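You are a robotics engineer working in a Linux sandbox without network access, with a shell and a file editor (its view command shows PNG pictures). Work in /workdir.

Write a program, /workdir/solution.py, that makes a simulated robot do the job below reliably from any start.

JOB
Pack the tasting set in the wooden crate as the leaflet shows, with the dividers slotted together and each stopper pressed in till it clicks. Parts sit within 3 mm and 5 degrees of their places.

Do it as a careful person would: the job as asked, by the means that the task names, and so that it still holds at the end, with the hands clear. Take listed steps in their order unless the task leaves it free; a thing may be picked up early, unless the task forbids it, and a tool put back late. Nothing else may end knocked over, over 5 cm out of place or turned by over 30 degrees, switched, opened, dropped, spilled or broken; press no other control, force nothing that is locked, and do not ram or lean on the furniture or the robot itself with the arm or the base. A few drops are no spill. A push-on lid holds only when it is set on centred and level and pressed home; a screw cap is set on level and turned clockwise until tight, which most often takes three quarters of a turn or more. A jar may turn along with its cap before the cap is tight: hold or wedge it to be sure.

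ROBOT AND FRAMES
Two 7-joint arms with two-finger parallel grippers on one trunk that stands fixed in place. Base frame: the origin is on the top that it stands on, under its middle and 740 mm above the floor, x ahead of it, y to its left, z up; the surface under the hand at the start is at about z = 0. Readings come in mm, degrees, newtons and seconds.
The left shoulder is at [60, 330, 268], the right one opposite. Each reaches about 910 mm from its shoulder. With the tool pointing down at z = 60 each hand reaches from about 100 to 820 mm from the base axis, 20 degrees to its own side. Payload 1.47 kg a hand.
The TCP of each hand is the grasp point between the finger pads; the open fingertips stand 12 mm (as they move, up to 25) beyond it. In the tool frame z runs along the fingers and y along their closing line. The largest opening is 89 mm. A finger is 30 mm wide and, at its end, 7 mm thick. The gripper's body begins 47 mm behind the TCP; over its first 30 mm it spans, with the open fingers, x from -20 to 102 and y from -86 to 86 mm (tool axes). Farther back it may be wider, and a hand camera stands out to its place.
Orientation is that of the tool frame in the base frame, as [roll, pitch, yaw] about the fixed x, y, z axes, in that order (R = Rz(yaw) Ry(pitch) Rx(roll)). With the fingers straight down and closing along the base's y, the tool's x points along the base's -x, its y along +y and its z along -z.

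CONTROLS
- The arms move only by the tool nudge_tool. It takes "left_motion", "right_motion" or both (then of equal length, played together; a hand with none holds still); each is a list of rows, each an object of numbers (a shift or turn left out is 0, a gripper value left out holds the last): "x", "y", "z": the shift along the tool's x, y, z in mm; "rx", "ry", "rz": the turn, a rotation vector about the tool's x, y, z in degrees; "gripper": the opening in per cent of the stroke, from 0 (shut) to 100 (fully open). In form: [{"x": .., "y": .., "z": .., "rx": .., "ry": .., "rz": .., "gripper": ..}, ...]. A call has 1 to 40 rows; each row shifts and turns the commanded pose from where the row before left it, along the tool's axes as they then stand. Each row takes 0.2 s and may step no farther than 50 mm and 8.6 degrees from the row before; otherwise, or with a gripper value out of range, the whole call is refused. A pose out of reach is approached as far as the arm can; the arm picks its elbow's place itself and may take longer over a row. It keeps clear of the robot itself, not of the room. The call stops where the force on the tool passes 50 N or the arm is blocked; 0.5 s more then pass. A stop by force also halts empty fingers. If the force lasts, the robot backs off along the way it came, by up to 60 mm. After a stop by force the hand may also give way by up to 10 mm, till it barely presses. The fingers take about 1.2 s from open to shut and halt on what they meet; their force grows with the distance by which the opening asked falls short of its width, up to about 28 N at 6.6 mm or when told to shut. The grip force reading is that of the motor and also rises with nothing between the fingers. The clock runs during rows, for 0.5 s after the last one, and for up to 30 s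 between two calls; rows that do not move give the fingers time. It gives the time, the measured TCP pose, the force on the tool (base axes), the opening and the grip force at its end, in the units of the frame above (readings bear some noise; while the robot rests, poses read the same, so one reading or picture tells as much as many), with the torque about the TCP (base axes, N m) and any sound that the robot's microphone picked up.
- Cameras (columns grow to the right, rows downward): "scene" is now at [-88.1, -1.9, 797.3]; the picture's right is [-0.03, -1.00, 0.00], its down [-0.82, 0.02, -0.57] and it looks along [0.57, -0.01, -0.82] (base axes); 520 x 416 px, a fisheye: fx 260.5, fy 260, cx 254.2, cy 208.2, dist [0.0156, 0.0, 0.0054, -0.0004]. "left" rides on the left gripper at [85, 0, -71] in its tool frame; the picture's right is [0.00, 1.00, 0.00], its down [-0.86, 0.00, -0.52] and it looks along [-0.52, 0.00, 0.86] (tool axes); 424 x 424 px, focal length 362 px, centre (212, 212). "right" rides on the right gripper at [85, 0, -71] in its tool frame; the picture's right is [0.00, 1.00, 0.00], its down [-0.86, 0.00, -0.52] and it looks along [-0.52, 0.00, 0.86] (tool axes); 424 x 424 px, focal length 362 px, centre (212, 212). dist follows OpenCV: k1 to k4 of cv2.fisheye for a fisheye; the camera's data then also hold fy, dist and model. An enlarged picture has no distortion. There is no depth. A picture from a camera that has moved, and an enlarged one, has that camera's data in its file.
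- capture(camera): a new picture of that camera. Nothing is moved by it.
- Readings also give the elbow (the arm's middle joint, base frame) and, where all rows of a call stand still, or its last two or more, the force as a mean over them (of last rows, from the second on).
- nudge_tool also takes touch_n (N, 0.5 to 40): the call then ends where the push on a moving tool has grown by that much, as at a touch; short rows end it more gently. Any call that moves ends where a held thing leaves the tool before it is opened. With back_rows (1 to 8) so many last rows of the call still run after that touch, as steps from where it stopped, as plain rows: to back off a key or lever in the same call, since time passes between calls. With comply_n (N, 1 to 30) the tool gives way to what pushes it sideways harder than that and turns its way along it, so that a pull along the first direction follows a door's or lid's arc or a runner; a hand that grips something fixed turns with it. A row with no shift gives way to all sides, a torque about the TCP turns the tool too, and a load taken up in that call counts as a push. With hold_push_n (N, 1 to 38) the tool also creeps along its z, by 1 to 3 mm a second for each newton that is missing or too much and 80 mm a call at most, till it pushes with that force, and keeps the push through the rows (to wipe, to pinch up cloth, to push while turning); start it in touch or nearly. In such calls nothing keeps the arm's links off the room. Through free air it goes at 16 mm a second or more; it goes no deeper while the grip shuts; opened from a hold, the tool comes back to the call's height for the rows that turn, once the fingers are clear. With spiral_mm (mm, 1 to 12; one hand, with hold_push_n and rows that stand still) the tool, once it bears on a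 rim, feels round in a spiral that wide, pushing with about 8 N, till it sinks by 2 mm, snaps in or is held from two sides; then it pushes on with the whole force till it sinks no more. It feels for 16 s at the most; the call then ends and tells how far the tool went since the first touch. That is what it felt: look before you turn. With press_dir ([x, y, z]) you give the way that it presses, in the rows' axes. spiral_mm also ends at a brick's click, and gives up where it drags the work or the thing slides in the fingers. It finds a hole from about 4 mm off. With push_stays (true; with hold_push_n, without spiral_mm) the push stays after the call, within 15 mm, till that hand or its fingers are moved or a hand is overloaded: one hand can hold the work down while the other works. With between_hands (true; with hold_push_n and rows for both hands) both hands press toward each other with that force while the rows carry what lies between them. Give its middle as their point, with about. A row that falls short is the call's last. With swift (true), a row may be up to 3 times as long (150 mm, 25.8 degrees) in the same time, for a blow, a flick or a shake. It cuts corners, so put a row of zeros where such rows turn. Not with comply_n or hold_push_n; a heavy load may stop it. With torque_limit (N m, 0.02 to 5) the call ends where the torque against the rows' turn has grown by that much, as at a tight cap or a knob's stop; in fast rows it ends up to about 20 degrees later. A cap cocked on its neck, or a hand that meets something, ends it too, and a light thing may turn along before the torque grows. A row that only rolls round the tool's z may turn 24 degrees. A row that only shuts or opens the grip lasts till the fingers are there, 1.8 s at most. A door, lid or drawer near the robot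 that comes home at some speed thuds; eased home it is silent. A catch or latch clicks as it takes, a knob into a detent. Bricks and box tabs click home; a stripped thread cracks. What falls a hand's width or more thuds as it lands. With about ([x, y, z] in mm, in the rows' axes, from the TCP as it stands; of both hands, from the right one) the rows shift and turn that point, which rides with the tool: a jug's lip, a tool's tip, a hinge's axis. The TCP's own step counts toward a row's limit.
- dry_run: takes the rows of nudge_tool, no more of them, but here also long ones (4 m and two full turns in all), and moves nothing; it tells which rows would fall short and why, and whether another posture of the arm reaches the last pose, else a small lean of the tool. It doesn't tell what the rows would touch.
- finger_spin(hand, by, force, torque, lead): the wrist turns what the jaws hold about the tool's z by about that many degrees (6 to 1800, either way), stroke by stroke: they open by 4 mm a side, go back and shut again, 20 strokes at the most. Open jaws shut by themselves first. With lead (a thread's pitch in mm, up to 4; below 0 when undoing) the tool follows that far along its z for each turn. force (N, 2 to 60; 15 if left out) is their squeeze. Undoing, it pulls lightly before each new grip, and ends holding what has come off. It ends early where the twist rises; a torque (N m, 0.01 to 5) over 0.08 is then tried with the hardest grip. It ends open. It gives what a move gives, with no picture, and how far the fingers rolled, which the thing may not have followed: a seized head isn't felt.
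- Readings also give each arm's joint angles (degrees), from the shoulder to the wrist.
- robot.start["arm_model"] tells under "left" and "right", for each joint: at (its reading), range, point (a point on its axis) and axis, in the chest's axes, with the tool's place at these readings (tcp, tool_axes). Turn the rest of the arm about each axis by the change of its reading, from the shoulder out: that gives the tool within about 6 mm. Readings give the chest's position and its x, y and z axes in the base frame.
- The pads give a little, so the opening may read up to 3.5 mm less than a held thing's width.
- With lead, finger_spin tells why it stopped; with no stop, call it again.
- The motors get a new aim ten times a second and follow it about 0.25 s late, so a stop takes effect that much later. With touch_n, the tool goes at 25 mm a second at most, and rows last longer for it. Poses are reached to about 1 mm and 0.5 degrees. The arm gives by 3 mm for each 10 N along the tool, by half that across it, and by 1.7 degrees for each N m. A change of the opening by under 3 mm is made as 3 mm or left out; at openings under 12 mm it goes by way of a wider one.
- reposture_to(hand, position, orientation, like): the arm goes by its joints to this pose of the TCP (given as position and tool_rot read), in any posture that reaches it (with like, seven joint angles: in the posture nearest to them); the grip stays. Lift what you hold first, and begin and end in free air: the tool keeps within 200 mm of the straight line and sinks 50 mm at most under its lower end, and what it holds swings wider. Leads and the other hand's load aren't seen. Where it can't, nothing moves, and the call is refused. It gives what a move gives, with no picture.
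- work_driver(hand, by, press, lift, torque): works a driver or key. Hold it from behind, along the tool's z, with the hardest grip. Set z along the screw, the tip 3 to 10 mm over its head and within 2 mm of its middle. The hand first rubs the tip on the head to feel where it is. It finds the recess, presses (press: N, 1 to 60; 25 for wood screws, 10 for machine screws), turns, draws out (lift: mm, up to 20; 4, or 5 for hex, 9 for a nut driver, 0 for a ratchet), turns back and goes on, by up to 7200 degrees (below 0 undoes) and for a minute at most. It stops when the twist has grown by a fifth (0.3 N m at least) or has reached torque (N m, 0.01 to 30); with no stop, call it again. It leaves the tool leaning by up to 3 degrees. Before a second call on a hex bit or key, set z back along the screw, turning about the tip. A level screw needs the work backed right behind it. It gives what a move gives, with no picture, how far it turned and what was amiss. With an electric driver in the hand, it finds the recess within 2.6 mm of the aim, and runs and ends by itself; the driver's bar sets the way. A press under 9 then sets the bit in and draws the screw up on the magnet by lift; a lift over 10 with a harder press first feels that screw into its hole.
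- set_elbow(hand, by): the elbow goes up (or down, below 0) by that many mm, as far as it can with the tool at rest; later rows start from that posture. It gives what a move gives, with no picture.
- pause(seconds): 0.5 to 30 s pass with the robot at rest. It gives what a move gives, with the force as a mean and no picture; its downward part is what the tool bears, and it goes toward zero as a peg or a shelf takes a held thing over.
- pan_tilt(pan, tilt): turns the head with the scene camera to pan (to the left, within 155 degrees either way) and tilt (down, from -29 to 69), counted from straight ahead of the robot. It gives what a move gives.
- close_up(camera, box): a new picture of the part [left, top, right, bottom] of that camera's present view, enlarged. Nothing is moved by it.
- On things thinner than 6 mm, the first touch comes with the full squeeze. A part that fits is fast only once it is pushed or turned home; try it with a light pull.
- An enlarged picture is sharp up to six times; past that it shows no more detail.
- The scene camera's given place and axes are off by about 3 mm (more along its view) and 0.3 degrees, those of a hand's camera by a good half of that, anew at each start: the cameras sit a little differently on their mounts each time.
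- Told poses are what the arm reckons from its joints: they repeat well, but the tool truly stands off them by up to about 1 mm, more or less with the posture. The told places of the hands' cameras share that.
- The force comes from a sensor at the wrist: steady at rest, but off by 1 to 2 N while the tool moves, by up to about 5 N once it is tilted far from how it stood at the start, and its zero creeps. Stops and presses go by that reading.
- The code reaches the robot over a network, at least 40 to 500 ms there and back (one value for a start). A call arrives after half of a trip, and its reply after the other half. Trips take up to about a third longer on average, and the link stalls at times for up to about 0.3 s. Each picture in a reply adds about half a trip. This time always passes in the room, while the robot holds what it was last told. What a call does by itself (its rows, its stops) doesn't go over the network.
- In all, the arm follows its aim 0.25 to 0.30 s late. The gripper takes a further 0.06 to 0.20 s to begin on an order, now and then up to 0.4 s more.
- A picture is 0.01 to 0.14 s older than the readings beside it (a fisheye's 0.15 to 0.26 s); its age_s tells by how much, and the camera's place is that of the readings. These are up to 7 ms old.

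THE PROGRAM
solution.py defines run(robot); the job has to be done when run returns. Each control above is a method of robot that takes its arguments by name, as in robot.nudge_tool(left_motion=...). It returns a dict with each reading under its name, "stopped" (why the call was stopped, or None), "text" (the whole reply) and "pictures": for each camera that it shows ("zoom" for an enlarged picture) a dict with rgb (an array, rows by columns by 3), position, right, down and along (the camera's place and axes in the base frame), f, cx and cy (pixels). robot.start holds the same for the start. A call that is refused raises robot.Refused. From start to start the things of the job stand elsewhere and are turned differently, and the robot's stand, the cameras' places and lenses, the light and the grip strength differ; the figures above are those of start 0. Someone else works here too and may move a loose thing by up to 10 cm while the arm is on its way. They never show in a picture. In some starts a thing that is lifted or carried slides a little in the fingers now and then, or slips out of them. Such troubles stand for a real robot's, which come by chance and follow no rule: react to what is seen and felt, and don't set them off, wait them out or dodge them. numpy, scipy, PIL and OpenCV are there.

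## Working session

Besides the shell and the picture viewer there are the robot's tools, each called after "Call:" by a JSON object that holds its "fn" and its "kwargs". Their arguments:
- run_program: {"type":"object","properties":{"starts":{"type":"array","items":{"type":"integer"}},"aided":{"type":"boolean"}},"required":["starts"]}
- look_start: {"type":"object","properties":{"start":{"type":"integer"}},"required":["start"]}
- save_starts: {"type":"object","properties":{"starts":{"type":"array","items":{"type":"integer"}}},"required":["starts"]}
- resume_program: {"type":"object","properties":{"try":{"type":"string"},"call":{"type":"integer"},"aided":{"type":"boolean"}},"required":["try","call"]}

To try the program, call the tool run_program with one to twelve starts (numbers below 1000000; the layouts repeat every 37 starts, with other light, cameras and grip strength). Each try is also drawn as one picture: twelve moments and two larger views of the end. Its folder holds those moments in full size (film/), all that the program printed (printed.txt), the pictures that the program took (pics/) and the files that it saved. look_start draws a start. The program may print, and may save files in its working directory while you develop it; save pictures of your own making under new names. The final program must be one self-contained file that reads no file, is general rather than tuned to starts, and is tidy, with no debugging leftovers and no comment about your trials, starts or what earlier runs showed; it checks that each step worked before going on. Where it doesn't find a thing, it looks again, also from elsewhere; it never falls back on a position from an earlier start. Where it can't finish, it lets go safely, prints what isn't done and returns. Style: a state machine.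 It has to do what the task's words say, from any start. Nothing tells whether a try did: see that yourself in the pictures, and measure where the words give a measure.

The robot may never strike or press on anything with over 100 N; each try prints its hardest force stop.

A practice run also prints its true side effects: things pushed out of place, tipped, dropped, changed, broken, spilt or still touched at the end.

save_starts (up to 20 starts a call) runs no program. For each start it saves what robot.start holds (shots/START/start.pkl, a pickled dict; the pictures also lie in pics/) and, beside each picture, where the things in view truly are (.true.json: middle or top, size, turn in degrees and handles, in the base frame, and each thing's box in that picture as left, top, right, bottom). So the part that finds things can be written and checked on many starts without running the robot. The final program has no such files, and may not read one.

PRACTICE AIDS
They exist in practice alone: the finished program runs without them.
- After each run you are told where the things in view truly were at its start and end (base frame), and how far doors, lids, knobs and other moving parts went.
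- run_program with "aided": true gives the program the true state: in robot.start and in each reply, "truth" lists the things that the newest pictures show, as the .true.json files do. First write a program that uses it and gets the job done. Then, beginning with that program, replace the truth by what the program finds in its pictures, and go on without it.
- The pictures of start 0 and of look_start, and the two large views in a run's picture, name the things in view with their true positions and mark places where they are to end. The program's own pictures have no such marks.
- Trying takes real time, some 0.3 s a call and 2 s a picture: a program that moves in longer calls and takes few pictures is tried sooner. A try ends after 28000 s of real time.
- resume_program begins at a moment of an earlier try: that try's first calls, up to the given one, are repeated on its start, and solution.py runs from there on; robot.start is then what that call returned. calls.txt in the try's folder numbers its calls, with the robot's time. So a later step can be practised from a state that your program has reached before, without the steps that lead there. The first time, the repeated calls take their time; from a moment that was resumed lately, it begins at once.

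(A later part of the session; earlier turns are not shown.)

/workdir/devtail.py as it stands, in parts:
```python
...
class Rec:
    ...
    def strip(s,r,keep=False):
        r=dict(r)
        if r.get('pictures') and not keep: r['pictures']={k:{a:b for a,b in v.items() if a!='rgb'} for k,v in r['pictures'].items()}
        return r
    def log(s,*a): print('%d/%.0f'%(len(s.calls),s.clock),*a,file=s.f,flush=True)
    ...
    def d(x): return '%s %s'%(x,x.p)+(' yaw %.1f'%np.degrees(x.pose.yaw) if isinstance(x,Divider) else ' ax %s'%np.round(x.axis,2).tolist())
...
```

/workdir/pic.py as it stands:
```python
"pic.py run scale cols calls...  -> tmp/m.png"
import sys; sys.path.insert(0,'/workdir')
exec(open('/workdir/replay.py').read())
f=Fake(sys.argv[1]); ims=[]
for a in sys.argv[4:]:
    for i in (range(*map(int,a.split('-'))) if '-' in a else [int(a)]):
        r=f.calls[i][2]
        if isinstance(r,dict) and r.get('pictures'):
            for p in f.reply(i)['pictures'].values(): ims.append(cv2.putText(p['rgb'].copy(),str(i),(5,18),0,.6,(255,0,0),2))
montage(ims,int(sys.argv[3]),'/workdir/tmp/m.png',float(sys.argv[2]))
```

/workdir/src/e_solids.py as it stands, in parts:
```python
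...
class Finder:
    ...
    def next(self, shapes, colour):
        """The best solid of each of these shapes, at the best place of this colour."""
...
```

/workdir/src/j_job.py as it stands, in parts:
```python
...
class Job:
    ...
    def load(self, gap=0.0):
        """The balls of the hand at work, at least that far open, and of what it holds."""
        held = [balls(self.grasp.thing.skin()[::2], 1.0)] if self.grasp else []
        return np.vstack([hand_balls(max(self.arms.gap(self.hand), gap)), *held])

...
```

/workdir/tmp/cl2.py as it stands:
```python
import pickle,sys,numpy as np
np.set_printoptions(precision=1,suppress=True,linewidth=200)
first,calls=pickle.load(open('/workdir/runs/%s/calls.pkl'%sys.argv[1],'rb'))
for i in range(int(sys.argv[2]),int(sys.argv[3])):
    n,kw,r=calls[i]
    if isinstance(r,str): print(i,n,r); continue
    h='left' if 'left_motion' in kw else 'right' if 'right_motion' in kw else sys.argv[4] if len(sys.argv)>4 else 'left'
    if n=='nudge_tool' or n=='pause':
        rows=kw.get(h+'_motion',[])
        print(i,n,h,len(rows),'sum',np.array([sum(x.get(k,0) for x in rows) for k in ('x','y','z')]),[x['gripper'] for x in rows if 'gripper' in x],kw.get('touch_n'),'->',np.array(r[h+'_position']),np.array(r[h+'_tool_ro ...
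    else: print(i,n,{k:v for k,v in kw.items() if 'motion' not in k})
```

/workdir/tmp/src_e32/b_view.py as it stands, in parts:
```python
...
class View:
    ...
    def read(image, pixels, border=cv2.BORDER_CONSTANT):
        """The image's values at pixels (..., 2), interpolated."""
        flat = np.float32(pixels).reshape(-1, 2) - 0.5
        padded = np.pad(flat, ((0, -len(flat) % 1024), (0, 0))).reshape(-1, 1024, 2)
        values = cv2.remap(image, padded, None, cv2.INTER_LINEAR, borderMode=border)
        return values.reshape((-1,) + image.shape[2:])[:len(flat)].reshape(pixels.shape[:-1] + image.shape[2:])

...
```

```bash
cd /workdir; for x in "185 1140 1160" "192 812 832" "172 640 656"; do set -- $x; echo == $1; awk -F/ -v a=$2 -v b=$3 '($1+0>=a && $1+0<=b)' runs/041_start$1/log.txt | cut -c1-210; grep -A12 "identify" runs/041_start$1/log.txt | awk -F/ -v b=$3 '($1+0>b){f=1} f' | head -4 | cut -c1-170; done; python3 tmp/cl2.py 041_start172 648 654 right | cut -c1-200; python3 tmp/cl2.py 041_start185 1150 1156 | cut -c1-200;  python3 tmp/cl2.py 041_start192 822 829 | cut -c1-200
```

```text
== 185
1142/1849   lower 0.3 xy [0.5 0.6] F [0.3, 0.8, -0.4]
1147/1853   offset green glass [-0.5 -0.1] q0.55 err [-0.2  0.5  0. ] tilt 0
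1147/1853 STATE choose cpu 100
1147/1853   plan blue glass [ 362.7 -172.    39. ] ax [0.0, 0.0, 1.0] right b0 w44 c0/0/8 lean 0/0 way [0. 0. 1.] to blue glass [371.9  45.4  46. ] ax [0.0, 0.0, 1.0]
1147/1853 STATE take cpu 100
1152/1857   fit track blue glass [ 362.6 -171.5   39. ] ax [0.0, 0.0, 1.0] moved [-0.1  0.5  0. ] 0deg q0.61 err [-0.4  0.5  0. ] tilt 0
1154/1864   gap 0.0
1155/1866 TROUBLE take the fingers didn't get hold of the blue glass
1155/1866 STATE recover cpu 100
1158/1869 STATE survey cpu 100
1198/1933   identify 8 views; unseen [] 
      blue glass [ 283.3 -196.    39. ] ax [0.0, 0.0, 1.0] q0.53 err [ 0.3 -1.   0. ] tilt 0
1198/1933 STATE choose cpu 106
1198/1933   plan blue glass [ 283.3 -196.    39. ] ax [0.0, 0.0, 1.0] right b0 w44 c0/8/8 lean 0/0 way [0. 0. 1.] to blue glass [371.7  44.9  46. ] ax [0.0, 0.0, 1.0]
== 192
812/1307    ['heard: snap']
812/1307   shift [-0.3 -0.9 -2.5] [310.3 215.1 146.1] F [-1.  -1.6 20.6]
813/1309   shift [0.3 0.9 2.5] [310.2 214.3 147.3] F [-0.2  0.5 -0.3]
818/1314   crate sight_crate [366.8 128.6] -90.1 q0.73 [array([366., 131.])]
818/1314   crate sight_crate [367.  129.7] -89.8 q0.58 [array([366., 131.])]
818/1314   offset orange bottle [-0.6  0.5] q0.64 err [ 0.2  0.5 -0.5] tilt 0
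818/1314 STATE choose cpu 77
818/1314   plan green glass [357.5 -42.3  39. ] ax [0.0, 0.0, 1.0] right b0 w44 c0/1/4 lean 0/0 way [0. 0. 1.] to green glass [366.9 158.2  46. ] ax [0.0, 0.0, 1.0]
818/1314 STATE take cpu 77
823/1319   fit track green glass [357.4 -42.1  39. ] ax [0.0, 0.0, 1.0] moved [-0.1  0.1  0. ] 0deg q0.66 err [ 0.4 -0.1  0. ] tilt 0
827/1327   gap 0.0
828/1329 TROUBLE take the fingers didn't get hold of the green glass
828/1329 STATE recover cpu 77
832/1334 STATE survey cpu 77
873/1401   identify 8 views; unseen [] 
      green glass [303.1 -24.2  39. ] ax [0.0, 0.0, 1.0] q0.56 err [ 0.1 -0.2  0. ] tilt 0
873/1401 STATE choose cpu 84
873/1401   plan green glass [303.1 -24.2  39. ] ax [0.0, 0.0, 1.0] right b0 w44 c0/4/5 lean 0/0 way [0. 0. 1.] to green glass [366.6 157.7  46. ] ax [0.0, 0.0, 1.0]
== 172
641/1089   lower -0.2 xy [0.7 0.9] F [0.1, 0.4, 1.2]
646/1094   crate sight_crate [315.5  79.6] -90.0 q0.64 [array([316.,  81.])]
646/1094   crate sight_crate [315.4  79.1] -90.1 q0.61 [array([316.,  81.])]
646/1094   offset orange glass [-0.9  0.8] q0.48 err [ 0.2 -0.4  0. ] tilt 0
646/1094 STATE choose cpu 40
646/1094   plan blue glass [ 246.7 -130.9   39. ] ax [0.0, 0.0, 1.0] right b0 w44 c0/2/5 lean 0/0 way [0. 0. 1.] to blue glass [372.5 107.5  46. ] ax [0.0, 0.0, 1.0]
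646/1094 STATE take cpu 40
651/1100   fit track blue glass [ 247.1 -130.6   39. ] ax [0.0, 0.0, 1.0] moved [0.3 0.3 0. ] 0deg q0.60 err [0.1 0.4 0. ] tilt 0
653/1106 TROUBLE take the fingers met something on their way to the blue glass
653/1106 STATE recover cpu 41
698/1184   identify 8 views; unseen [] 
      blue glass [ 287.7 -161.9   39. ] ax [0.0, 0.0, 1.0] q0.58 err [-0.3  0.1  0. ] tilt 0
698/1184 STATE choose cpu 46
698/1184   plan blue glass [ 287.7 -161.9   39. ] ax [0.0, 0.0, 1.0] right b0 w44 c0/5/9 lean 0/0 way [0. 0. 1.] to blue glass [371.8 108.1  46. ] ax [0.0, 0.0, 1.0]
648 pause right 0 sum [0 0 0] [] None -> [ 247.  -131.1  150.3] [-179.7    0.    45. ] F [-0.2  0.6  1.1] gap 52.8 0.0 
649 dry_run {}
650 capture {'camera': 'right'}
651 nudge_tool right 8 sum [ 0.   0.4 70. ] [] 5.0 -> [ 248.  -130.5   91.1] [-179.8    0.    45. ] F [-1.1  0.9  2.2] gap 52.8 0.0 stopped in row 7 (right hand): the force on the tool changed
652 nudge_tool right 2 sum [ 0. -0. -6.] [] None -> [ 246.7 -131.1   97.1] [-179.7    0.    45. ] F [-0.3  0.3  0.7] gap 52.8 0.1 
653 pause right 0 sum [0 0 0] [] None -> [ 246.6 -131.1   97. ] [-179.7    0.    45. ] F [-0.5  0.2  0.6] gap 52.8 0.1 
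1150 dry_run {}
1151 capture {'camera': 'right'}
1152 nudge_tool right 8 sum [-0.1  0.1 70. ] [] 5.0 -> [ 362.2 -171.7   80. ] [-179.8   -0.1   90.6] F [ 0.3  0.6 -0.6] gap 52.8 0.1 
1153 nudge_tool right 3 sum [0 0 0] [0.0] None -> [ 362.2 -171.7   80.1] [-179.9   -0.1   90.6] F [ 0.4  0.7 -0.5] gap 0.0 21.3 
1154 nudge_tool right 3 sum [0 0 0] [np.float64(58.55855855855856)] None -> [ 362.2 -171.7   80. ] [-179.8   -0.1   90.6] F [ 0.3  0.8 -0.6] gap 52.0 0.2 
1155 pause left 0 sum [0 0 0] [] None -> [-129.8  750.2  329.7] [-179.8    0.1 -149.9] F [ 0.5 -0.1  0.4] gap 88.8 0.0 
822 capture {'camera': 'right'}
823 nudge_tool right 2 sum [-0.7  0.7 -0. ] [] None -> [357.1 -41.4 150.2] [179.9  -0.2 -44.5] F [ 0.   0.3 -0.2] gap 52.0 0.0 
824 nudge_tool right 2 sum [0.7 0.7 0. ] [] None -> [357.1 -42.8 150. ] [179.9  -0.2 -44.6] F [ 0.1  0.3 -0.1] gap 52.0 0.0 
825 nudge_tool right 9 sum [-0.9 -0.8 70. ] [] 5.0 -> [356.9 -42.2  80.7] [179.8  -0.2 -44.5] F [ 0.   0.6 -0.1] gap 52.0 0.0 
826 nudge_tool right 3 sum [0 0 0] [0.0] None -> [356.9 -42.2  80.7] [179.8  -0.2 -44.6] F [-0.1  0.6 -0.1] gap 0.0 22.2 
827 nudge_tool right 3 sum [0 0 0] [np.float64(58.55855855855856)] None -> [356.9 -42.2  80.7] [179.8  -0.2 -44.6] F [-0.1  0.4 -0.1] gap 52.4 0.1 
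828 pause left 0 sum [0 0 0] [] None -> [-130.  750.  330.] [ 179.9    0.1 -149.9] F [ 0.1 -0.2  0. ] gap 88.7 0.1 
```

```bash
cd /workdir; awk -F/ '($1+0>=408 && $1+0<=450)' runs/041_start193/log.txt | cut -c1-200; python3 pic.py 041_start193 1 3 410-425
```

```text
412/682   fit track green bottle [ 463.2 -375.7   22.4] ax [0.1, -0.99, -0.02] moved [0.3 2.5 0. ] 0deg q0.49 err [0.2 3.3 0.4] tilt 90
415/688   gap 43.2
419/692   HELD green bottle [ 463.2 -375.7   80.8] ax [0.1, -0.99, -0.02] changed 11.3 err [  0.2   3.3 -10.2] tilt 90 gap 43.2
419/692 STATE carry cpu 36
424/702   HELD green bottle [ 515.1 -370.4  118.2] ax [0.01, -0.0, 1.0] changed 11.3 err [  0.1 -10.4  -2.8] tilt 1 gap 43.2
424/702 STATE set_down cpu 36
428/710   lower -2.3 xy [ 0.3 -0.3] F [-0.2, -0.7, 0.6]
432/715 STATE choose cpu 36
432/715   plan green bottle [ 515.  -370.    47.5] ax [0.0, 0.0, 1.0] right b0 w23 c0/4/4 lean 0/0 way [0. 0. 1.] to green bottle [364.  165.2  63.5] ax [0.0, 0.0, 1.0]
432/715 STATE take cpu 37
437/721   fit track green bottle [ 515.  -360.7   47.5] ax [0.0, 0.0, 1.0] moved [0.  9.3 0. ] 0deg q0.53 err [ 0.  -0.7 -0.5] tilt 0
442/730   gap 22.8
445/733 STATE carry cpu 37
```

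View /workdir/tmp/m.png

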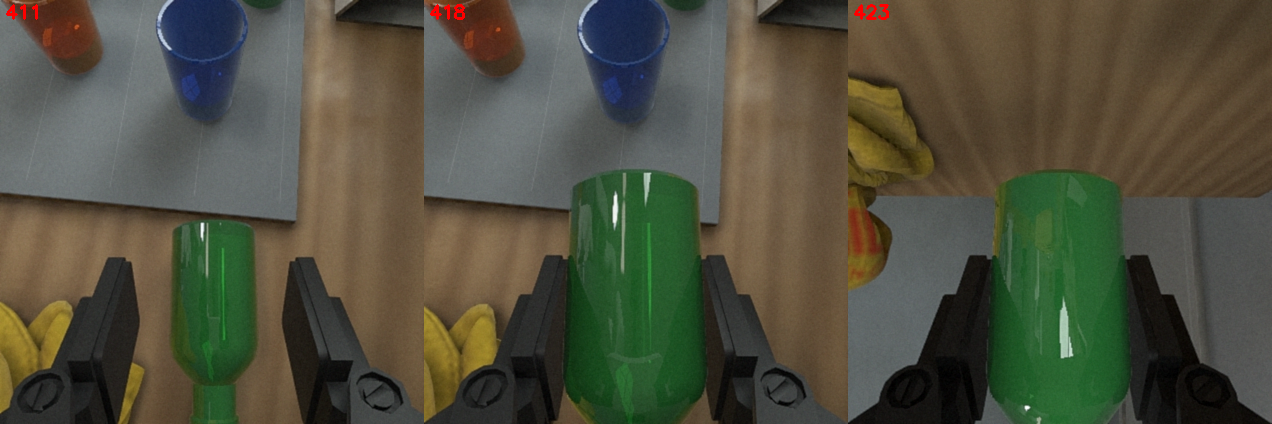

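```bash
cd /workdir; cat > tmp/fin.py <<'E'
import pickle,glob,sys,numpy as np,collections
np.set_printoptions(precision=2,suppress=True,linewidth=200)
E=collections.defaultdict(list); worst=[]
for f in sorted(sum([glob.glob('runs/%s*/calls.pkl'%a) for a in sys.argv[1:]],[])):
    s,c=pickle.load(open(f,'rb')); T=[r['truth'] for n,k,r in c if isinstance(r,dict) and r.get('truth')]
    if not T: continue
    T=T[-1]; cr=[t for t in T if 'crate' in t['name']]
    if not cr: continue
    cr=cr[0]; w=0
    if f==sorted(glob.glob('runs/%s*/calls.pkl'%sys.argv[1]))[0]: print(cr,len(T),T[-1])
    a=np.radians(cr['turn'] if 'turn' in cr else cr['turn_deg']); R=np.array([[np.cos(a),-np.sin(a)],[np.sin(a),np.cos(a)]])
    for t in T:
        if 'bottle' in t['name'] or 'glass' in t['name']:
            p=(np.array(t['centre'][:2])-cr['centre'][:2])@R
            if abs(p[0])>110 or abs(p[1])>80: continue
            e=p-[(np.floor(p[0]/57)+.5)*57,np.round(p[1]/57)*57]; E[t['name']].append(e); w=max(w,np.hypot(*e))
    worst.append((round(w,1),f[5:-10]))
for k,v in sorted(E.items()): v=np.array(v); d=np.hypot(*v.T); print(k,len(v),'mean',v.mean(0),'sd',v.std(0),'>2.4',(d>2.4).sum(),'>2.9',(d>2.9).sum())
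print(sorted(worst)[::-1][:14],len(worst))
E
python3 tmp/fin.py 037 038 039 040 041
```

```text
{'name': 'wooden crate', 'centre': [368.0, 31.0, 35.0], 'size': [245.0, 184.0, 52.0], 'yaw': -90.0, 'tilt': 0, 'foot_top_z': [9.0, 61.0]} 16 {'name': 'orange shot glass', 'centre': [311.0, 58.0, 45.0], 'size': [44.0, 42.0, 60.0], 'yaw': 89.0, 'tilt': 0, 'foot_top_z': [15.0, 75.0]}Traceback (most recent call last):
  File "/workdir/tmp/fin.py", line 11, in <module>
    a=np.radians(cr['turn'] if 'turn' in cr else cr['turn_deg']); R=np.array([[np.cos(a),-np.sin(a)],[np.sin(a),np.cos(a)]])
                                                 ~~^^^^^^^^^^^^
KeyError: 'turn_deg'
```

```bash
cd /workdir; sed -i "s/cr\['turn'\] if 'turn' in cr else cr\['turn_deg'\]/cr['yaw']/; /len(T),T\[-1\]/d" tmp/fin.py; python3 tmp/fin.py 037 038 039 040 041
```

```text
blue bottle 39 mean [-0.17  0.51] sd [0.92 0.75] >2.4 3 >2.9 0
blue shot glass 115 mean [0.66 0.18] sd [0.9  0.81] >2.4 7 >2.9 0
green bottle 39 mean [-0.4   0.62] sd [1.08 1.12] >2.4 2 >2.9 2
green shot glass 115 mean [0.62 0.06] sd [0.95 0.79] >2.4 9 >2.9 0
orange bottle 39 mean [-0.14  0.46] sd [0.92 0.87] >2.4 1 >2.9 0
orange shot glass 38 mean [0.63 0.21] sd [0.89 0.61] >2.4 2 >2.9 0
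[(np.float64(6.7), '040_start190'), (np.float64(3.2), '039_start174'), (np.float64(2.7), '041_start172'), (np.float64(2.7), '039_start210'), (np.float64(2.7), '038_start168'), (np.float64(2.7), '037_start117'), (np.float64(2.5), '041_start192'), (np.float64(2.5), '041_start186'), (np.float64(2.5), '040_start187'), (np.float64(2.5), '039_start179'), (np.float64(2.5), '038_start170'), (np.float64(2.5), '037_start142'), (np.float64(2.5), '037_start126'), (np.float64(2.1), '041_start187')] 40
```

```bash
cd /workdir; cat > tmp/fin2.py <<'E'
import pickle,glob,sys,re,numpy as np,collections
np.set_printoptions(precision=2,suppress=True,linewidth=200)
E=collections.defaultdict(list); C=collections.defaultdict(list)
for f in sorted(sum([glob.glob('runs/%s*/calls.pkl'%a) for a in sys.argv[1:]],[])):
    s,c=pickle.load(open(f,'rb')); st=None; hand=None; lastp=None; lastc=None
    for l in open(f[:-9]+'log.txt'):
        m=re.search(r'STATE (\w+)',l)
        if m: st=m.group(1)
        m=re.search(r'plan .* (left|right) b.* to \w+ \w+ \[([^\]]*)\]',l)
        if m: hand=m.group(1); lastp=np.array(m.group(2).split(),float)
        m=re.match(r'(\d+)/\d+ +offset (\w+ \w+) \[([^\]]*)\] q([\d.]+)',l)
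        if not m: continue
        i=int(m.group(1)); T=next((r['truth'] for n,k,r in c[:i][::-1] if isinstance(r,dict) and r.get('truth')),[])
        cr=[t for t in T if 'crate' in t['name']]
        if not cr: continue
        cr=cr[0]; name=m.group(2).replace('glass','shot glass'); o=np.array(m.group(3).split(),float)
        a=np.radians(cr['yaw']); R=np.array([[np.cos(a),-np.sin(a)],[np.sin(a),np.cos(a)]])
        if st not in('seat_solid','centre') and 'bottle' not in name: continue
        cand=[t for t in T if t['name']==name and ('bottle' in name or np.hypot(*(np.array(t['centre'][:2])-lastp[:2]))<10)]
        if not cand: continue
        p=(np.array(cand[0]['centre'][:2])-cr['centre'][:2])@R; e=p-[(np.floor(p[0]/57)+.5)*57,np.round(p[1]/57)*57]
        if np.hypot(*e)<5: E[st,name.split()[-1],hand if st in('seat_solid','centre') else ''].append((*e,*o,*(o-e)))
for k,v in sorted(E.items()): v=np.array(v); print(k,len(v),'true',v.mean(0)[:2],v.std(0)[:2],'meas',v.mean(0)[2:4],v.std(0)[2:4],'err',v.mean(0)[4:],v.std(0)[4:])
E
python3 tmp/fin2.py 037 038 039 040 041; sed -n 1,137p src/d_fixtures.py
```

```text
('carry', 'bottle', '') 146 true [-0.18  0.16] [1.02 0.82] meas [-0.39  0.31] [0.73 0.83] err [-0.2   0.15] [0.99 0.72]
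('centre', 'bottle', 'right') 29 true [-0.05  0.48] [1.43 1.07] meas [-0.53  0.46] [1.17 1.17] err [-0.48 -0.02] [0.79 0.84]
('centre', 'glass', 'right') 6 true [ 1.5  -0.17] [1.83 0.69] meas [0.58 0.02] [1.68 0.3 ] err [-0.92  0.18] [0.59 0.67]
('press_stopper', 'bottle', '') 231 true [-0.35  0.44] [1.14 0.85] meas [-0.49 -0.  ] [1.13 0.97] err [-0.14 -0.45] [0.83 0.9 ]
('review', 'bottle', '') 115 true [-0.23  0.48] [0.91 0.82] meas [-0.68  0.35] [0.72 0.65] err [-0.45 -0.13] [0.62 0.5 ]
('seat_solid', 'bottle', 'right') 117 true [0.15 0.21] [0.97 0.77] meas [-0.37  0.47] [0.66 0.68] err [-0.52  0.26] [0.84 0.7 ]
('seat_solid', 'glass', 'left') 30 true [0.37 0.27] [0.99 0.93] meas [ 0.39 -0.12] [0.58 0.56] err [ 0.02 -0.39] [0.73 0.65]
('seat_solid', 'glass', 'right') 239 true [0.57 0.13] [0.89 0.76] meas [-0.05  0.1 ] [0.59 0.55] err [-0.62 -0.04] [0.75 0.65]

# ---------------------------------------------------------------- crate, mat, leaflet and stand

MAT_HALF, MAT_TOP = np.array([400.0, 150.0]), 9.0
CRATE_HALF, CRATE_INSIDE = np.array([122.5, 92.0]), np.array([112.5, 84.0])
CRATE_HEIGHT, CRATE_FLOOR, PITCH = 52.0, 6.0, 57.0
RIM, FLOOR = MAT_TOP + CRATE_HEIGHT, MAT_TOP + CRATE_FLOOR
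STAND_HALF, STAND_HEIGHT, STAND_PITCH = np.array([76.0, 15.0]), 15.0, 55.0
LEAFLET_HALF_WIDTH, LEAFLET_LENGTH, LEAFLET_SLOPE = 210.0, 297.0, rad(59)
LEAFLET_UP = np.array([0, math.cos(LEAFLET_SLOPE), math.sin(LEAFLET_SLOPE)])


def rectangle(half, z, spacing, outward=1):
    """Its edges; the short sides are sampled more densely, so that they count about as much as the long ones."""
    a, b = half
    return np.vstack([mirrored(line((-a, b, z), (a, b, z), outward * Y, spacing), 1),
                      mirrored(line((a, -b, z), (a, b, z), outward * X, spacing * max(b / a, 0.35)), 0)])


def flat_poses(rows, z):
    """Places and turns for rows of x, y and yaw."""
    return np.column_stack([rows[:, :2], np.full(len(rows), z)]), about_z(rows[:, 2])


def grid_search(score, xs, ys, yaws):
    rows = np.stack(np.meshgrid(xs, ys, yaws), -1).reshape(-1, 3)
    values = np.concatenate([score(part) for part in np.array_split(rows, len(rows) // 4000 + 1)])
    return rows[values.argmax()]


def reach_for(view, point, mm):
    """A blur and an edge reach, in pixels, for detail of about this size."""
    blur = min((0.8, 1.6, 3.2, 6.4), key=lambda b: abs(math.log(b * 1.5 * view.pixel_size(point) / mm)))
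    return blur, 1.5 * blur


def grey_steps(views, edges, p, R, mm):
    """How much greyer than their surround these outlines are."""
    points, normals = placed(edges, p, R)
    total = 0
    for view in views:
        blur, reach = reach_for(view, p[0], mm)
        total = total + view.steps(view.greyness(blur), points, normals, reach).mean(1)
    return total / len(views)


def bright_steps(views, edges, p, R, mm):
    """How clearly these edges show as those of a bright, flat top."""
    points, normals = placed(edges, p, R)
    total = 0
    for view in views:
        blur, reach = reach_for(view, p[0], mm)
        step = view.steps(view.colour(blur), points, normals, reach)
        total = total + (0.5 * strength(step) + 0.5 * soft(step[..., 0], 0.25)).mean(1)
    return total / len(views)


def fit_flat(score, start, z, sizes, arm):
    """Fit x, y and yaw from coarse to fine; arm is the thing's half length."""
    for mm in sizes:
        start, value = maximise(lambda rows: score(*flat_poses(rows, z), mm), start, [mm, mm, mm / arm], 6, 60)
    return flat_pose(start[0], start[1], z, start[2]), value


def as_row(pose):
    return [pose.p[0], pose.p[1], pose.yaw]


MAT_EDGES = rectangle(MAT_HALF, MAT_TOP, 40)
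CRATE_EDGES = np.vstack([rectangle(CRATE_HALF, CRATE_HEIGHT, 6), rectangle(CRATE_INSIDE, CRATE_HEIGHT, 6, -1)])
STAND_EDGES = rectangle(STAND_HALF, STAND_HEIGHT, 5)
LEAFLET_EDGES = np.vstack([line((-LEAFLET_HALF_WIDTH, 0, 3), (LEAFLET_HALF_WIDTH, 0, 3), -LEAFLET_UP, 20),
                           mirrored(line(LEAFLET_HALF_WIDTH * X, LEAFLET_HALF_WIDTH * X + 200 * LEAFLET_UP, X, 10), 0)])


def fit_crate(views, guess, sizes=(2.5, 0.8), edges=CRATE_EDGES):
    """The crate's frame, and the score of the part of its edges that is in view."""
    pose, value = fit_flat(lambda p, R, mm: bright_steps(views, edges, p, R, mm), as_row(guess), MAT_TOP, sizes, 100)
    return pose, value / max(np.mean([view.sees(pose.out(edges[:, :3])) for view in views]), 0.1)


def find_crate(views):
    """The crate's frame: x runs along its rows to the leaflet's right, y to the back row."""
    row = grid_search(lambda rows: bright_steps(views, CRATE_EDGES[::5], *flat_poses(rows, MAT_TOP), 6),
                      np.arange(200, 520, 8), np.arange(-220, 300, 8), np.radians(np.arange(-160, 20, 6)))
    return fit_crate(views, flat_pose(row[0], row[1], MAT_TOP, row[2]), (4, 1.5))


def find_mat(views):
    row = grid_search(lambda rows: grey_steps(views, MAT_EDGES, *flat_poses(rows, 0), 10),
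                      np.arange(200, 520, 10), np.arange(-220, 300, 10), np.radians(np.arange(-102, -77, 2)))
    return fit_mat(views, flat_pose(row[0], row[1], 0, row[2]))


def fit_mat(views, guess):
    return fit_flat(lambda p, R, mm: grey_steps(views, MAT_EDGES, p, R, mm), as_row(guess), 0, (5, 2), 300)


def find_leaflet(views, mat):
    """The frame at the middle of the leaning leaflet's lower edge, behind the mat."""
    def score(p, R, mm):
        return grey_steps(views, LEAFLET_EDGES, p, R, mm) + 0.5 * bright_steps(views, LEAFLET_EDGES, p, R, mm)
    x, y, _ = mat.out([0, MAT_HALF[1], 0])
    row = grid_search(lambda rows: score(*flat_poses(rows, 0), 6), x + np.arange(-10, 80, 6),
                      y + np.arange(-100, 100, 6), mat.yaw + np.radians(np.arange(-12, 13, 2)))
    return fit_flat(score, row, 0, (4, 1.5), 200)


def find_stand(views, mat):
    """The wooden block with holes for the stoppers, near the mat's front edge."""
    def score(p, R, mm):
        return bright_steps(views, STAND_EDGES, p, R, mm) - 0.5 * grey_steps(views, STAND_EDGES, p, R, mm)
    x, y, _ = mat.out([0, -MAT_HALF[1], 0])
    row = grid_search(lambda rows: score(*flat_poses(rows, MAT_TOP), 4), x + np.arange(10, 46, 4),
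                      y + np.arange(-120, 120, 4), mat.yaw + np.radians([-4, 0, 4]))
    return fit_flat(score, row, MAT_TOP, (3, 1), 70)


def stand_holes(stand):
    return stand.out([(x, 0, STAND_HEIGHT) for x in (-STAND_PITCH, 0, STAND_PITCH)])


def register(views, crate, mat):
    """The correction of the scene camera's pose that makes it agree with the hand cameras."""
    eye = views[0].pose
    sigma = np.array([3, 3, 4, rad(0.3), rad(0.3), rad(0.3)])

    def score(rows, mm):
        R = eye.R @ turn(-rows[:, 3:]) @ eye.R.T
        moved = [((R @ (pose.p - eye.out(rows[:, :3]))[..., None])[..., 0] + eye.p, R @ pose.R)
                 for pose in (crate, mat)]
        return (bright_steps(views, CRATE_EDGES, *moved[0], mm) + grey_steps(views, MAT_EDGES, *moved[1], mm)
                - 0.002 * ((rows / sigma) ** 2).sum(1))
    row, _ = maximise(lambda rows: score(rows, 4), np.zeros(6), sigma, 8, 150)
    row, _ = maximise(lambda rows: score(rows, 1.5), row, 0.4 * sigma, 10, 150)
    return eye @ Pose(row[:3], turn(row[3:])) @ eye.inverse()
```

```bash
cd /workdir; cat > tmp/fin3.py <<'E'
import pickle,glob,sys,re,numpy as np,collections
np.set_printoptions(precision=2,suppress=True,linewidth=200)
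rows=[]
for f in sorted(sum([glob.glob('runs/%s*/calls.pkl'%a) for a in sys.argv[1:]],[])):
    s,c=pickle.load(open(f,'rb')); T=[(i,[t for t in r['truth'] if 'crate' in t['name']],r['truth']) for i,(n,k,r) in enumerate(c) if isinstance(r,dict) and r.get('truth')]
    T=[(i,t[0],a) for i,t,a in T if t]; L=open(f[:-9]+'log.txt').read()
    m=re.search(r'crate survey \[([^\]]*)\]',L); first=np.array(m.group(1).split(),float)
    seq=[]; 
    for i,t,a in T:
        d=tuple(int(x) for x in np.array(t['centre'][:2])-T[0][1]['centre'][:2])+(t['yaw']+90,)
        if not seq or seq[-1][1]!=d: seq.append((i,d))
    last=T[-1]; sd=np.mean([t['centre'][1] for t in last[2] if 'short' in t['name']])-last[1]['centre'][1]; ld=np.mean([t['centre'][0] for t in last[2] if 'long' in t['name']])-last[1]['centre'][0]
    print(f[5:-10],first-T[0][1]['centre'][:2],'div %.1f %.1f'%(ld,sd),' '.join('%d:%d,%d,%d'%(i,*d) for i,d in seq[1:])[:110]); rows.append((*(first-T[0][1]['centre'][:2]),ld,sd))
print(np.mean(rows,0),np.std(rows,0))
E
python3 tmp/fin3.py 039 040 041
```

```text
039_start174 [ 0.5 -0.2] div 0.5 0.0 315:1,0,0 918:1,1,0 948:1,0,0
039_start176 [-0.3 -0.4] div 1.0 0.3 864:0,1,90
039_start177 [1.2 0.3] div 0.5 0.3 139:0,-1,0 315:1,-1,0 482:1,0,0
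039_start179 [0.4 0.6] div 0.5 -0.7 221:1,0,0 660:1,1,0
039_start180 [-0.5  1.3] div -0.5 0.3 198:0,1,0 245:0,0,0 675:0,1,0 680:1,1,0
039_start182 [ 1.8 -0.3] div 0.5 -0.3 196:1,0,0 200:2,0,0 333:3,-1,0 558:3,0,0
039_start184 [ 0.  -0.3] div 0.5 -1.0 548:1,0,0 665:1,1,0
039_start210 [0.9 0.7] div 0.5 1.0 152:1,0,0 192:2,0,0 341:3,0,0
040_start185 [-0.6 -0.3] div -0.5 -1.3 571:1,0,0 575:1,1,0
040_start187 [0.8 0. ] div 0.5 -0.7 639:1,0,0 746:1,1,0
040_start188 [-1.2 -0.2] div -0.5 0.3 628:0,1,0 827:1,1,0 828:0,1,0 857:1,1,0 858:0,1,0 894:1,1,0 895:0,1,0 935:1,1,0
040_start189 [ 0.5 -0.5] div 0.5 -0.3 312:1,0,0
040_start190 [1. 1.] div 0.5 0.0 183:1,0,0 551:2,0,0 604:2,1,0 688:2,2,0 740:3,2,0 746:3,3,0 1421:3,4,0
040_start194 [-1.   0.2] div -0.5 -1.0 667:0,1,0
040_start195 [-0.4  0.9] div 0.5 1.0 590:0,1,0 871:1,1,0
040_start196 [-1.2  0.4] div -0.5 -1.0 708:0,1,0
041_start172 [-0.6 -0.4] div 0.5 -1.7 521:1,0,0 579:1,1,0
041_start185 [-0.5 -0.4] div 0.5 -0.3 272:-1,0,0 793:0,0,0 932:0,1,0
041_start186 [ 0.3 -0.7] div 0.5 -1.0 175:1,0,0 533:2,0,0
041_start187 [0.8 0.1] div 1.0 -0.3 276:1,0,0 818:1,1,0
041_start190 [0.9 1.1] div 0.5 1.0 137:1,0,0 312:2,0,0 945:2,1,0
041_start191 [-0.7 -0.1] div 0.5 -0.7 610:0,1,0
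041_start192 [ 0.3 -0.7] div 0.5 -1.7 276:1,0,0 811:1,1,0
041_start193 [-0.8  1. ] div -0.5 -0.7 136:-1,0,0 562:-1,1,0 613:0,1,0
[ 0.07  0.13  0.29 -0.35] [0.81 0.6  0.48 0.77]
```

```bash
cd /workdir; python3 - <<'E'
import glob,re,numpy as np,collections
D=collections.defaultdict(list)
for f in sorted(glob.glob('runs/03[789]*/log.txt')+glob.glob('runs/04*/log.txt')):
    st=None
    for l in open(f):
        m=re.search(r'STATE (\w+)',l)
        if m: st=m.group(1)
        m=re.match(r'(\d+)/\d+ +offset (\w+ \w+) \[([^\]]*)\] q([\d.]+)',l)
        if m and st=='review':
            o=np.array(m.group(3).split(),float); D[m.group(2)].append(np.hypot(*o))
            if np.hypot(*o)>2.0: print(f[5:-8],l.strip()[:100])
for k,v in D.items(): v=np.array(v); print(k,len(v),v.mean().round(2),[(v>t).sum() for t in (1.5,1.8,2,2.2,2.5,3)])
E
```

```text
037_start117 1074/1631   offset green glass [ 2.  -1.1] q0.46 err [-0.2 -0.5 -0. ] tilt 0
037_start126 1206/1812   offset orange glass [-1.5  1.4] q0.42 err [  2.3 -54.2  -0. ] tilt 0
037_start138 1194/1971   offset orange glass [0.6 3.8] q0.39 err [4.4 0.6 0. ] tilt 0
037_start138 1218/2015   offset orange glass [-1.6  1.7] q0.40 err [ 2.1  2.6 -0. ] tilt 0
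037_start138 1218/2015   offset orange glass [1.9 1. ] q0.43 err [   1.6 -114.8   -0. ] tilt 0
038_start168 1133/1888   offset orange glass [ 2.2 -0.6] q0.42 err [-0.8 -0.2 -0. ] tilt 0
038_start170 1372/2051   offset orange glass [ 2.2 -0.2] q0.38 err [-0.9 -0.5 -0. ] tilt 0
039_start174 1078/1845   offset green bottle [-1.8  1. ] q0.50 err [-0.5 -0.  -0.5] tilt 0
039_start176 1327/2108   offset orange glass [ 0.5 -2.1] q0.44 err [57.2 -1.3  0. ] tilt 0
039_start182 1114/1776   offset orange bottle [-0.2  2.1] q0.58 err [ 1.5  0.5 -0.5] tilt 0
040_start187 1275/2204   offset blue bottle [-2.   0.6] q0.61 err [ 0.1 -0.4 -0.5] tilt 0
040_start190 1444/2218   offset orange glass [0.6 3. ] q0.43 err [  2.9 -57.3  -0. ] tilt 0
040_start196 1227/2039   offset orange glass [-1.1  2. ] q0.40 err [  1.7 -55.6  -0. ] tilt 0
041_start186 965/1500   offset orange glass [2.  0.8] q0.40 err [-0.2 -1.4  0. ] tilt 0
041_start186 965/1500   offset orange glass [ 2.1 -0.3] q0.42 err [  -1.2 -115.4   -0. ] tilt 0
041_start193 1104/1647   offset orange glass [2.3 0.5] q0.39 err [  0.6 -57.7  -0. ] tilt 0
orange bottle 39 1.12 [np.int64(10), np.int64(2), np.int64(1), np.int64(0), np.int64(0), np.int64(0)]
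blue bottle 39 1.11 [np.int64(12), np.int64(7), np.int64(1), np.int64(0), np.int64(0), np.int64(0)]
green bottle 37 1.16 [np.int64(9), np.int64(5), np.int64(1), np.int64(0), np.int64(0), np.int64(0)]
green glass 117 0.91 [np.int64(17), np.int64(3), np.int64(1), np.int64(1), np.int64(0), np.int64(0)]
orange glass 117 1.12 [np.int64(31), np.int64(17), np.int64(12), np.int64(7), np.int64(2), np.int64(2)]
blue glass 116 0.84 [np.int64(9), np.int64(0), np.int64(0), np.int64(0), np.int64(0), np.int64(0)]
```

```bash
cd /workdir && ls && wc -l src/*.py && ls runs | tail -12 && grep -n "CENTRED" src/*.py
```

```text
base.py
build.py
cases.py
cl.py
collect.py
dev.py
devtail.py
ed.py
exp.py
fl.sh
kin.py
lg.sh
ov.py
pic.py
pics
replay.py
runs
shots
sm.py
solution.py
src
start0
tmp
tools.py
   131 src/a_geometry.py
   146 src/b_view.py
   174 src/c_robot.py
   137 src/d_fixtures.py
   336 src/e_solids.py
   202 src/f_dividers.py
   179 src/g_world.py
   369 src/h_plan.py
   185 src/i_arm.py
   888 src/j_job.py
  2747 total
040_start190
040_start194
040_start195
040_start196
041_start172
041_start185
041_start186
041_start187
041_start190
041_start191
041_start192
041_start193
src/j_job.py:22:CENTRED = 2.0           # a solid farther than this from its place is set in again
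src/j_job.py:352:        return dist(self.world.packed[place].p, place.p) < CENTRED or self.tries["centre", place] > 3
src/j_job.py:840:            elif seen and dist(seen.p, place.p) > CENTRED + 1:
```

```bash
cd /workdir && cat build.py && cat sm.py && cat ed.py
```

```text
"build.py [final] [KEY=VALUE ...]"
import sys,glob
s=''.join(open(f).read().rstrip('\n')+'\n' for f in sorted(glob.glob('/workdir/src/*.py')))
import re
s=re.sub(r'\n+(# -{60,})',r'\n\n\n\1',s)
if 'final' not in sys.argv:
    s+='\n\nOPT=dict(%s)\n'%','.join(a for a in sys.argv[1:] if '=' in a)+open('/workdir/devtail.py').read()
open('/workdir/solution.py','w').write(s); compile(s,'solution.py','exec'); print(len(s.splitlines()),'lines')
"sm.py run: summary of each start: troubles, final offsets"
import sys,glob,pickle,re,numpy as np
for d in sorted(glob.glob('/workdir/runs/%s*'%sys.argv[1]),key=lambda d:int(d.split('start')[1])):
    L=open(d+'/log.txt').read().split('\n'); print('==',d[14:],L[-2][:40], {k:sum(('STATE '+k+' ') in l for l in L) for k in('survey','take','carry','centre','set_down','press_stopper')})
    last=None
    for l in L:
        m=re.search(r'lower ([-\d.]+)',l)
        if re.search('TROUBLE|UNSEEN|REFUSED|HELD|Traceback|Error|NO WAY|heard: (?!snap)|plan .* None$',l) or (m and float(m.group(1))>12.5):
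            t=re.sub(r' +',' ',l).replace(' ax [0.0, 0.0, 1.0]','')[:int(sys.argv[2]) if len(sys.argv)>2 else 130]
            if t.split(' ',1)[1]!=last: print('  ',t)
            last=t.split(' ',1)[1]
def sub(path,*pairs):
    path='/workdir/src/'+[f for f in __import__('os').listdir('/workdir/src') if f.startswith(path)][0] if '/' not in path and '.' not in path else path
    s=open(path).read()
    for a,b in zip(pairs[::2],pairs[1::2]):
        assert s.count(a)==1,(s.count(a),a)
        s=s.replace(a,b)
    open(path,'w').write(s)
```

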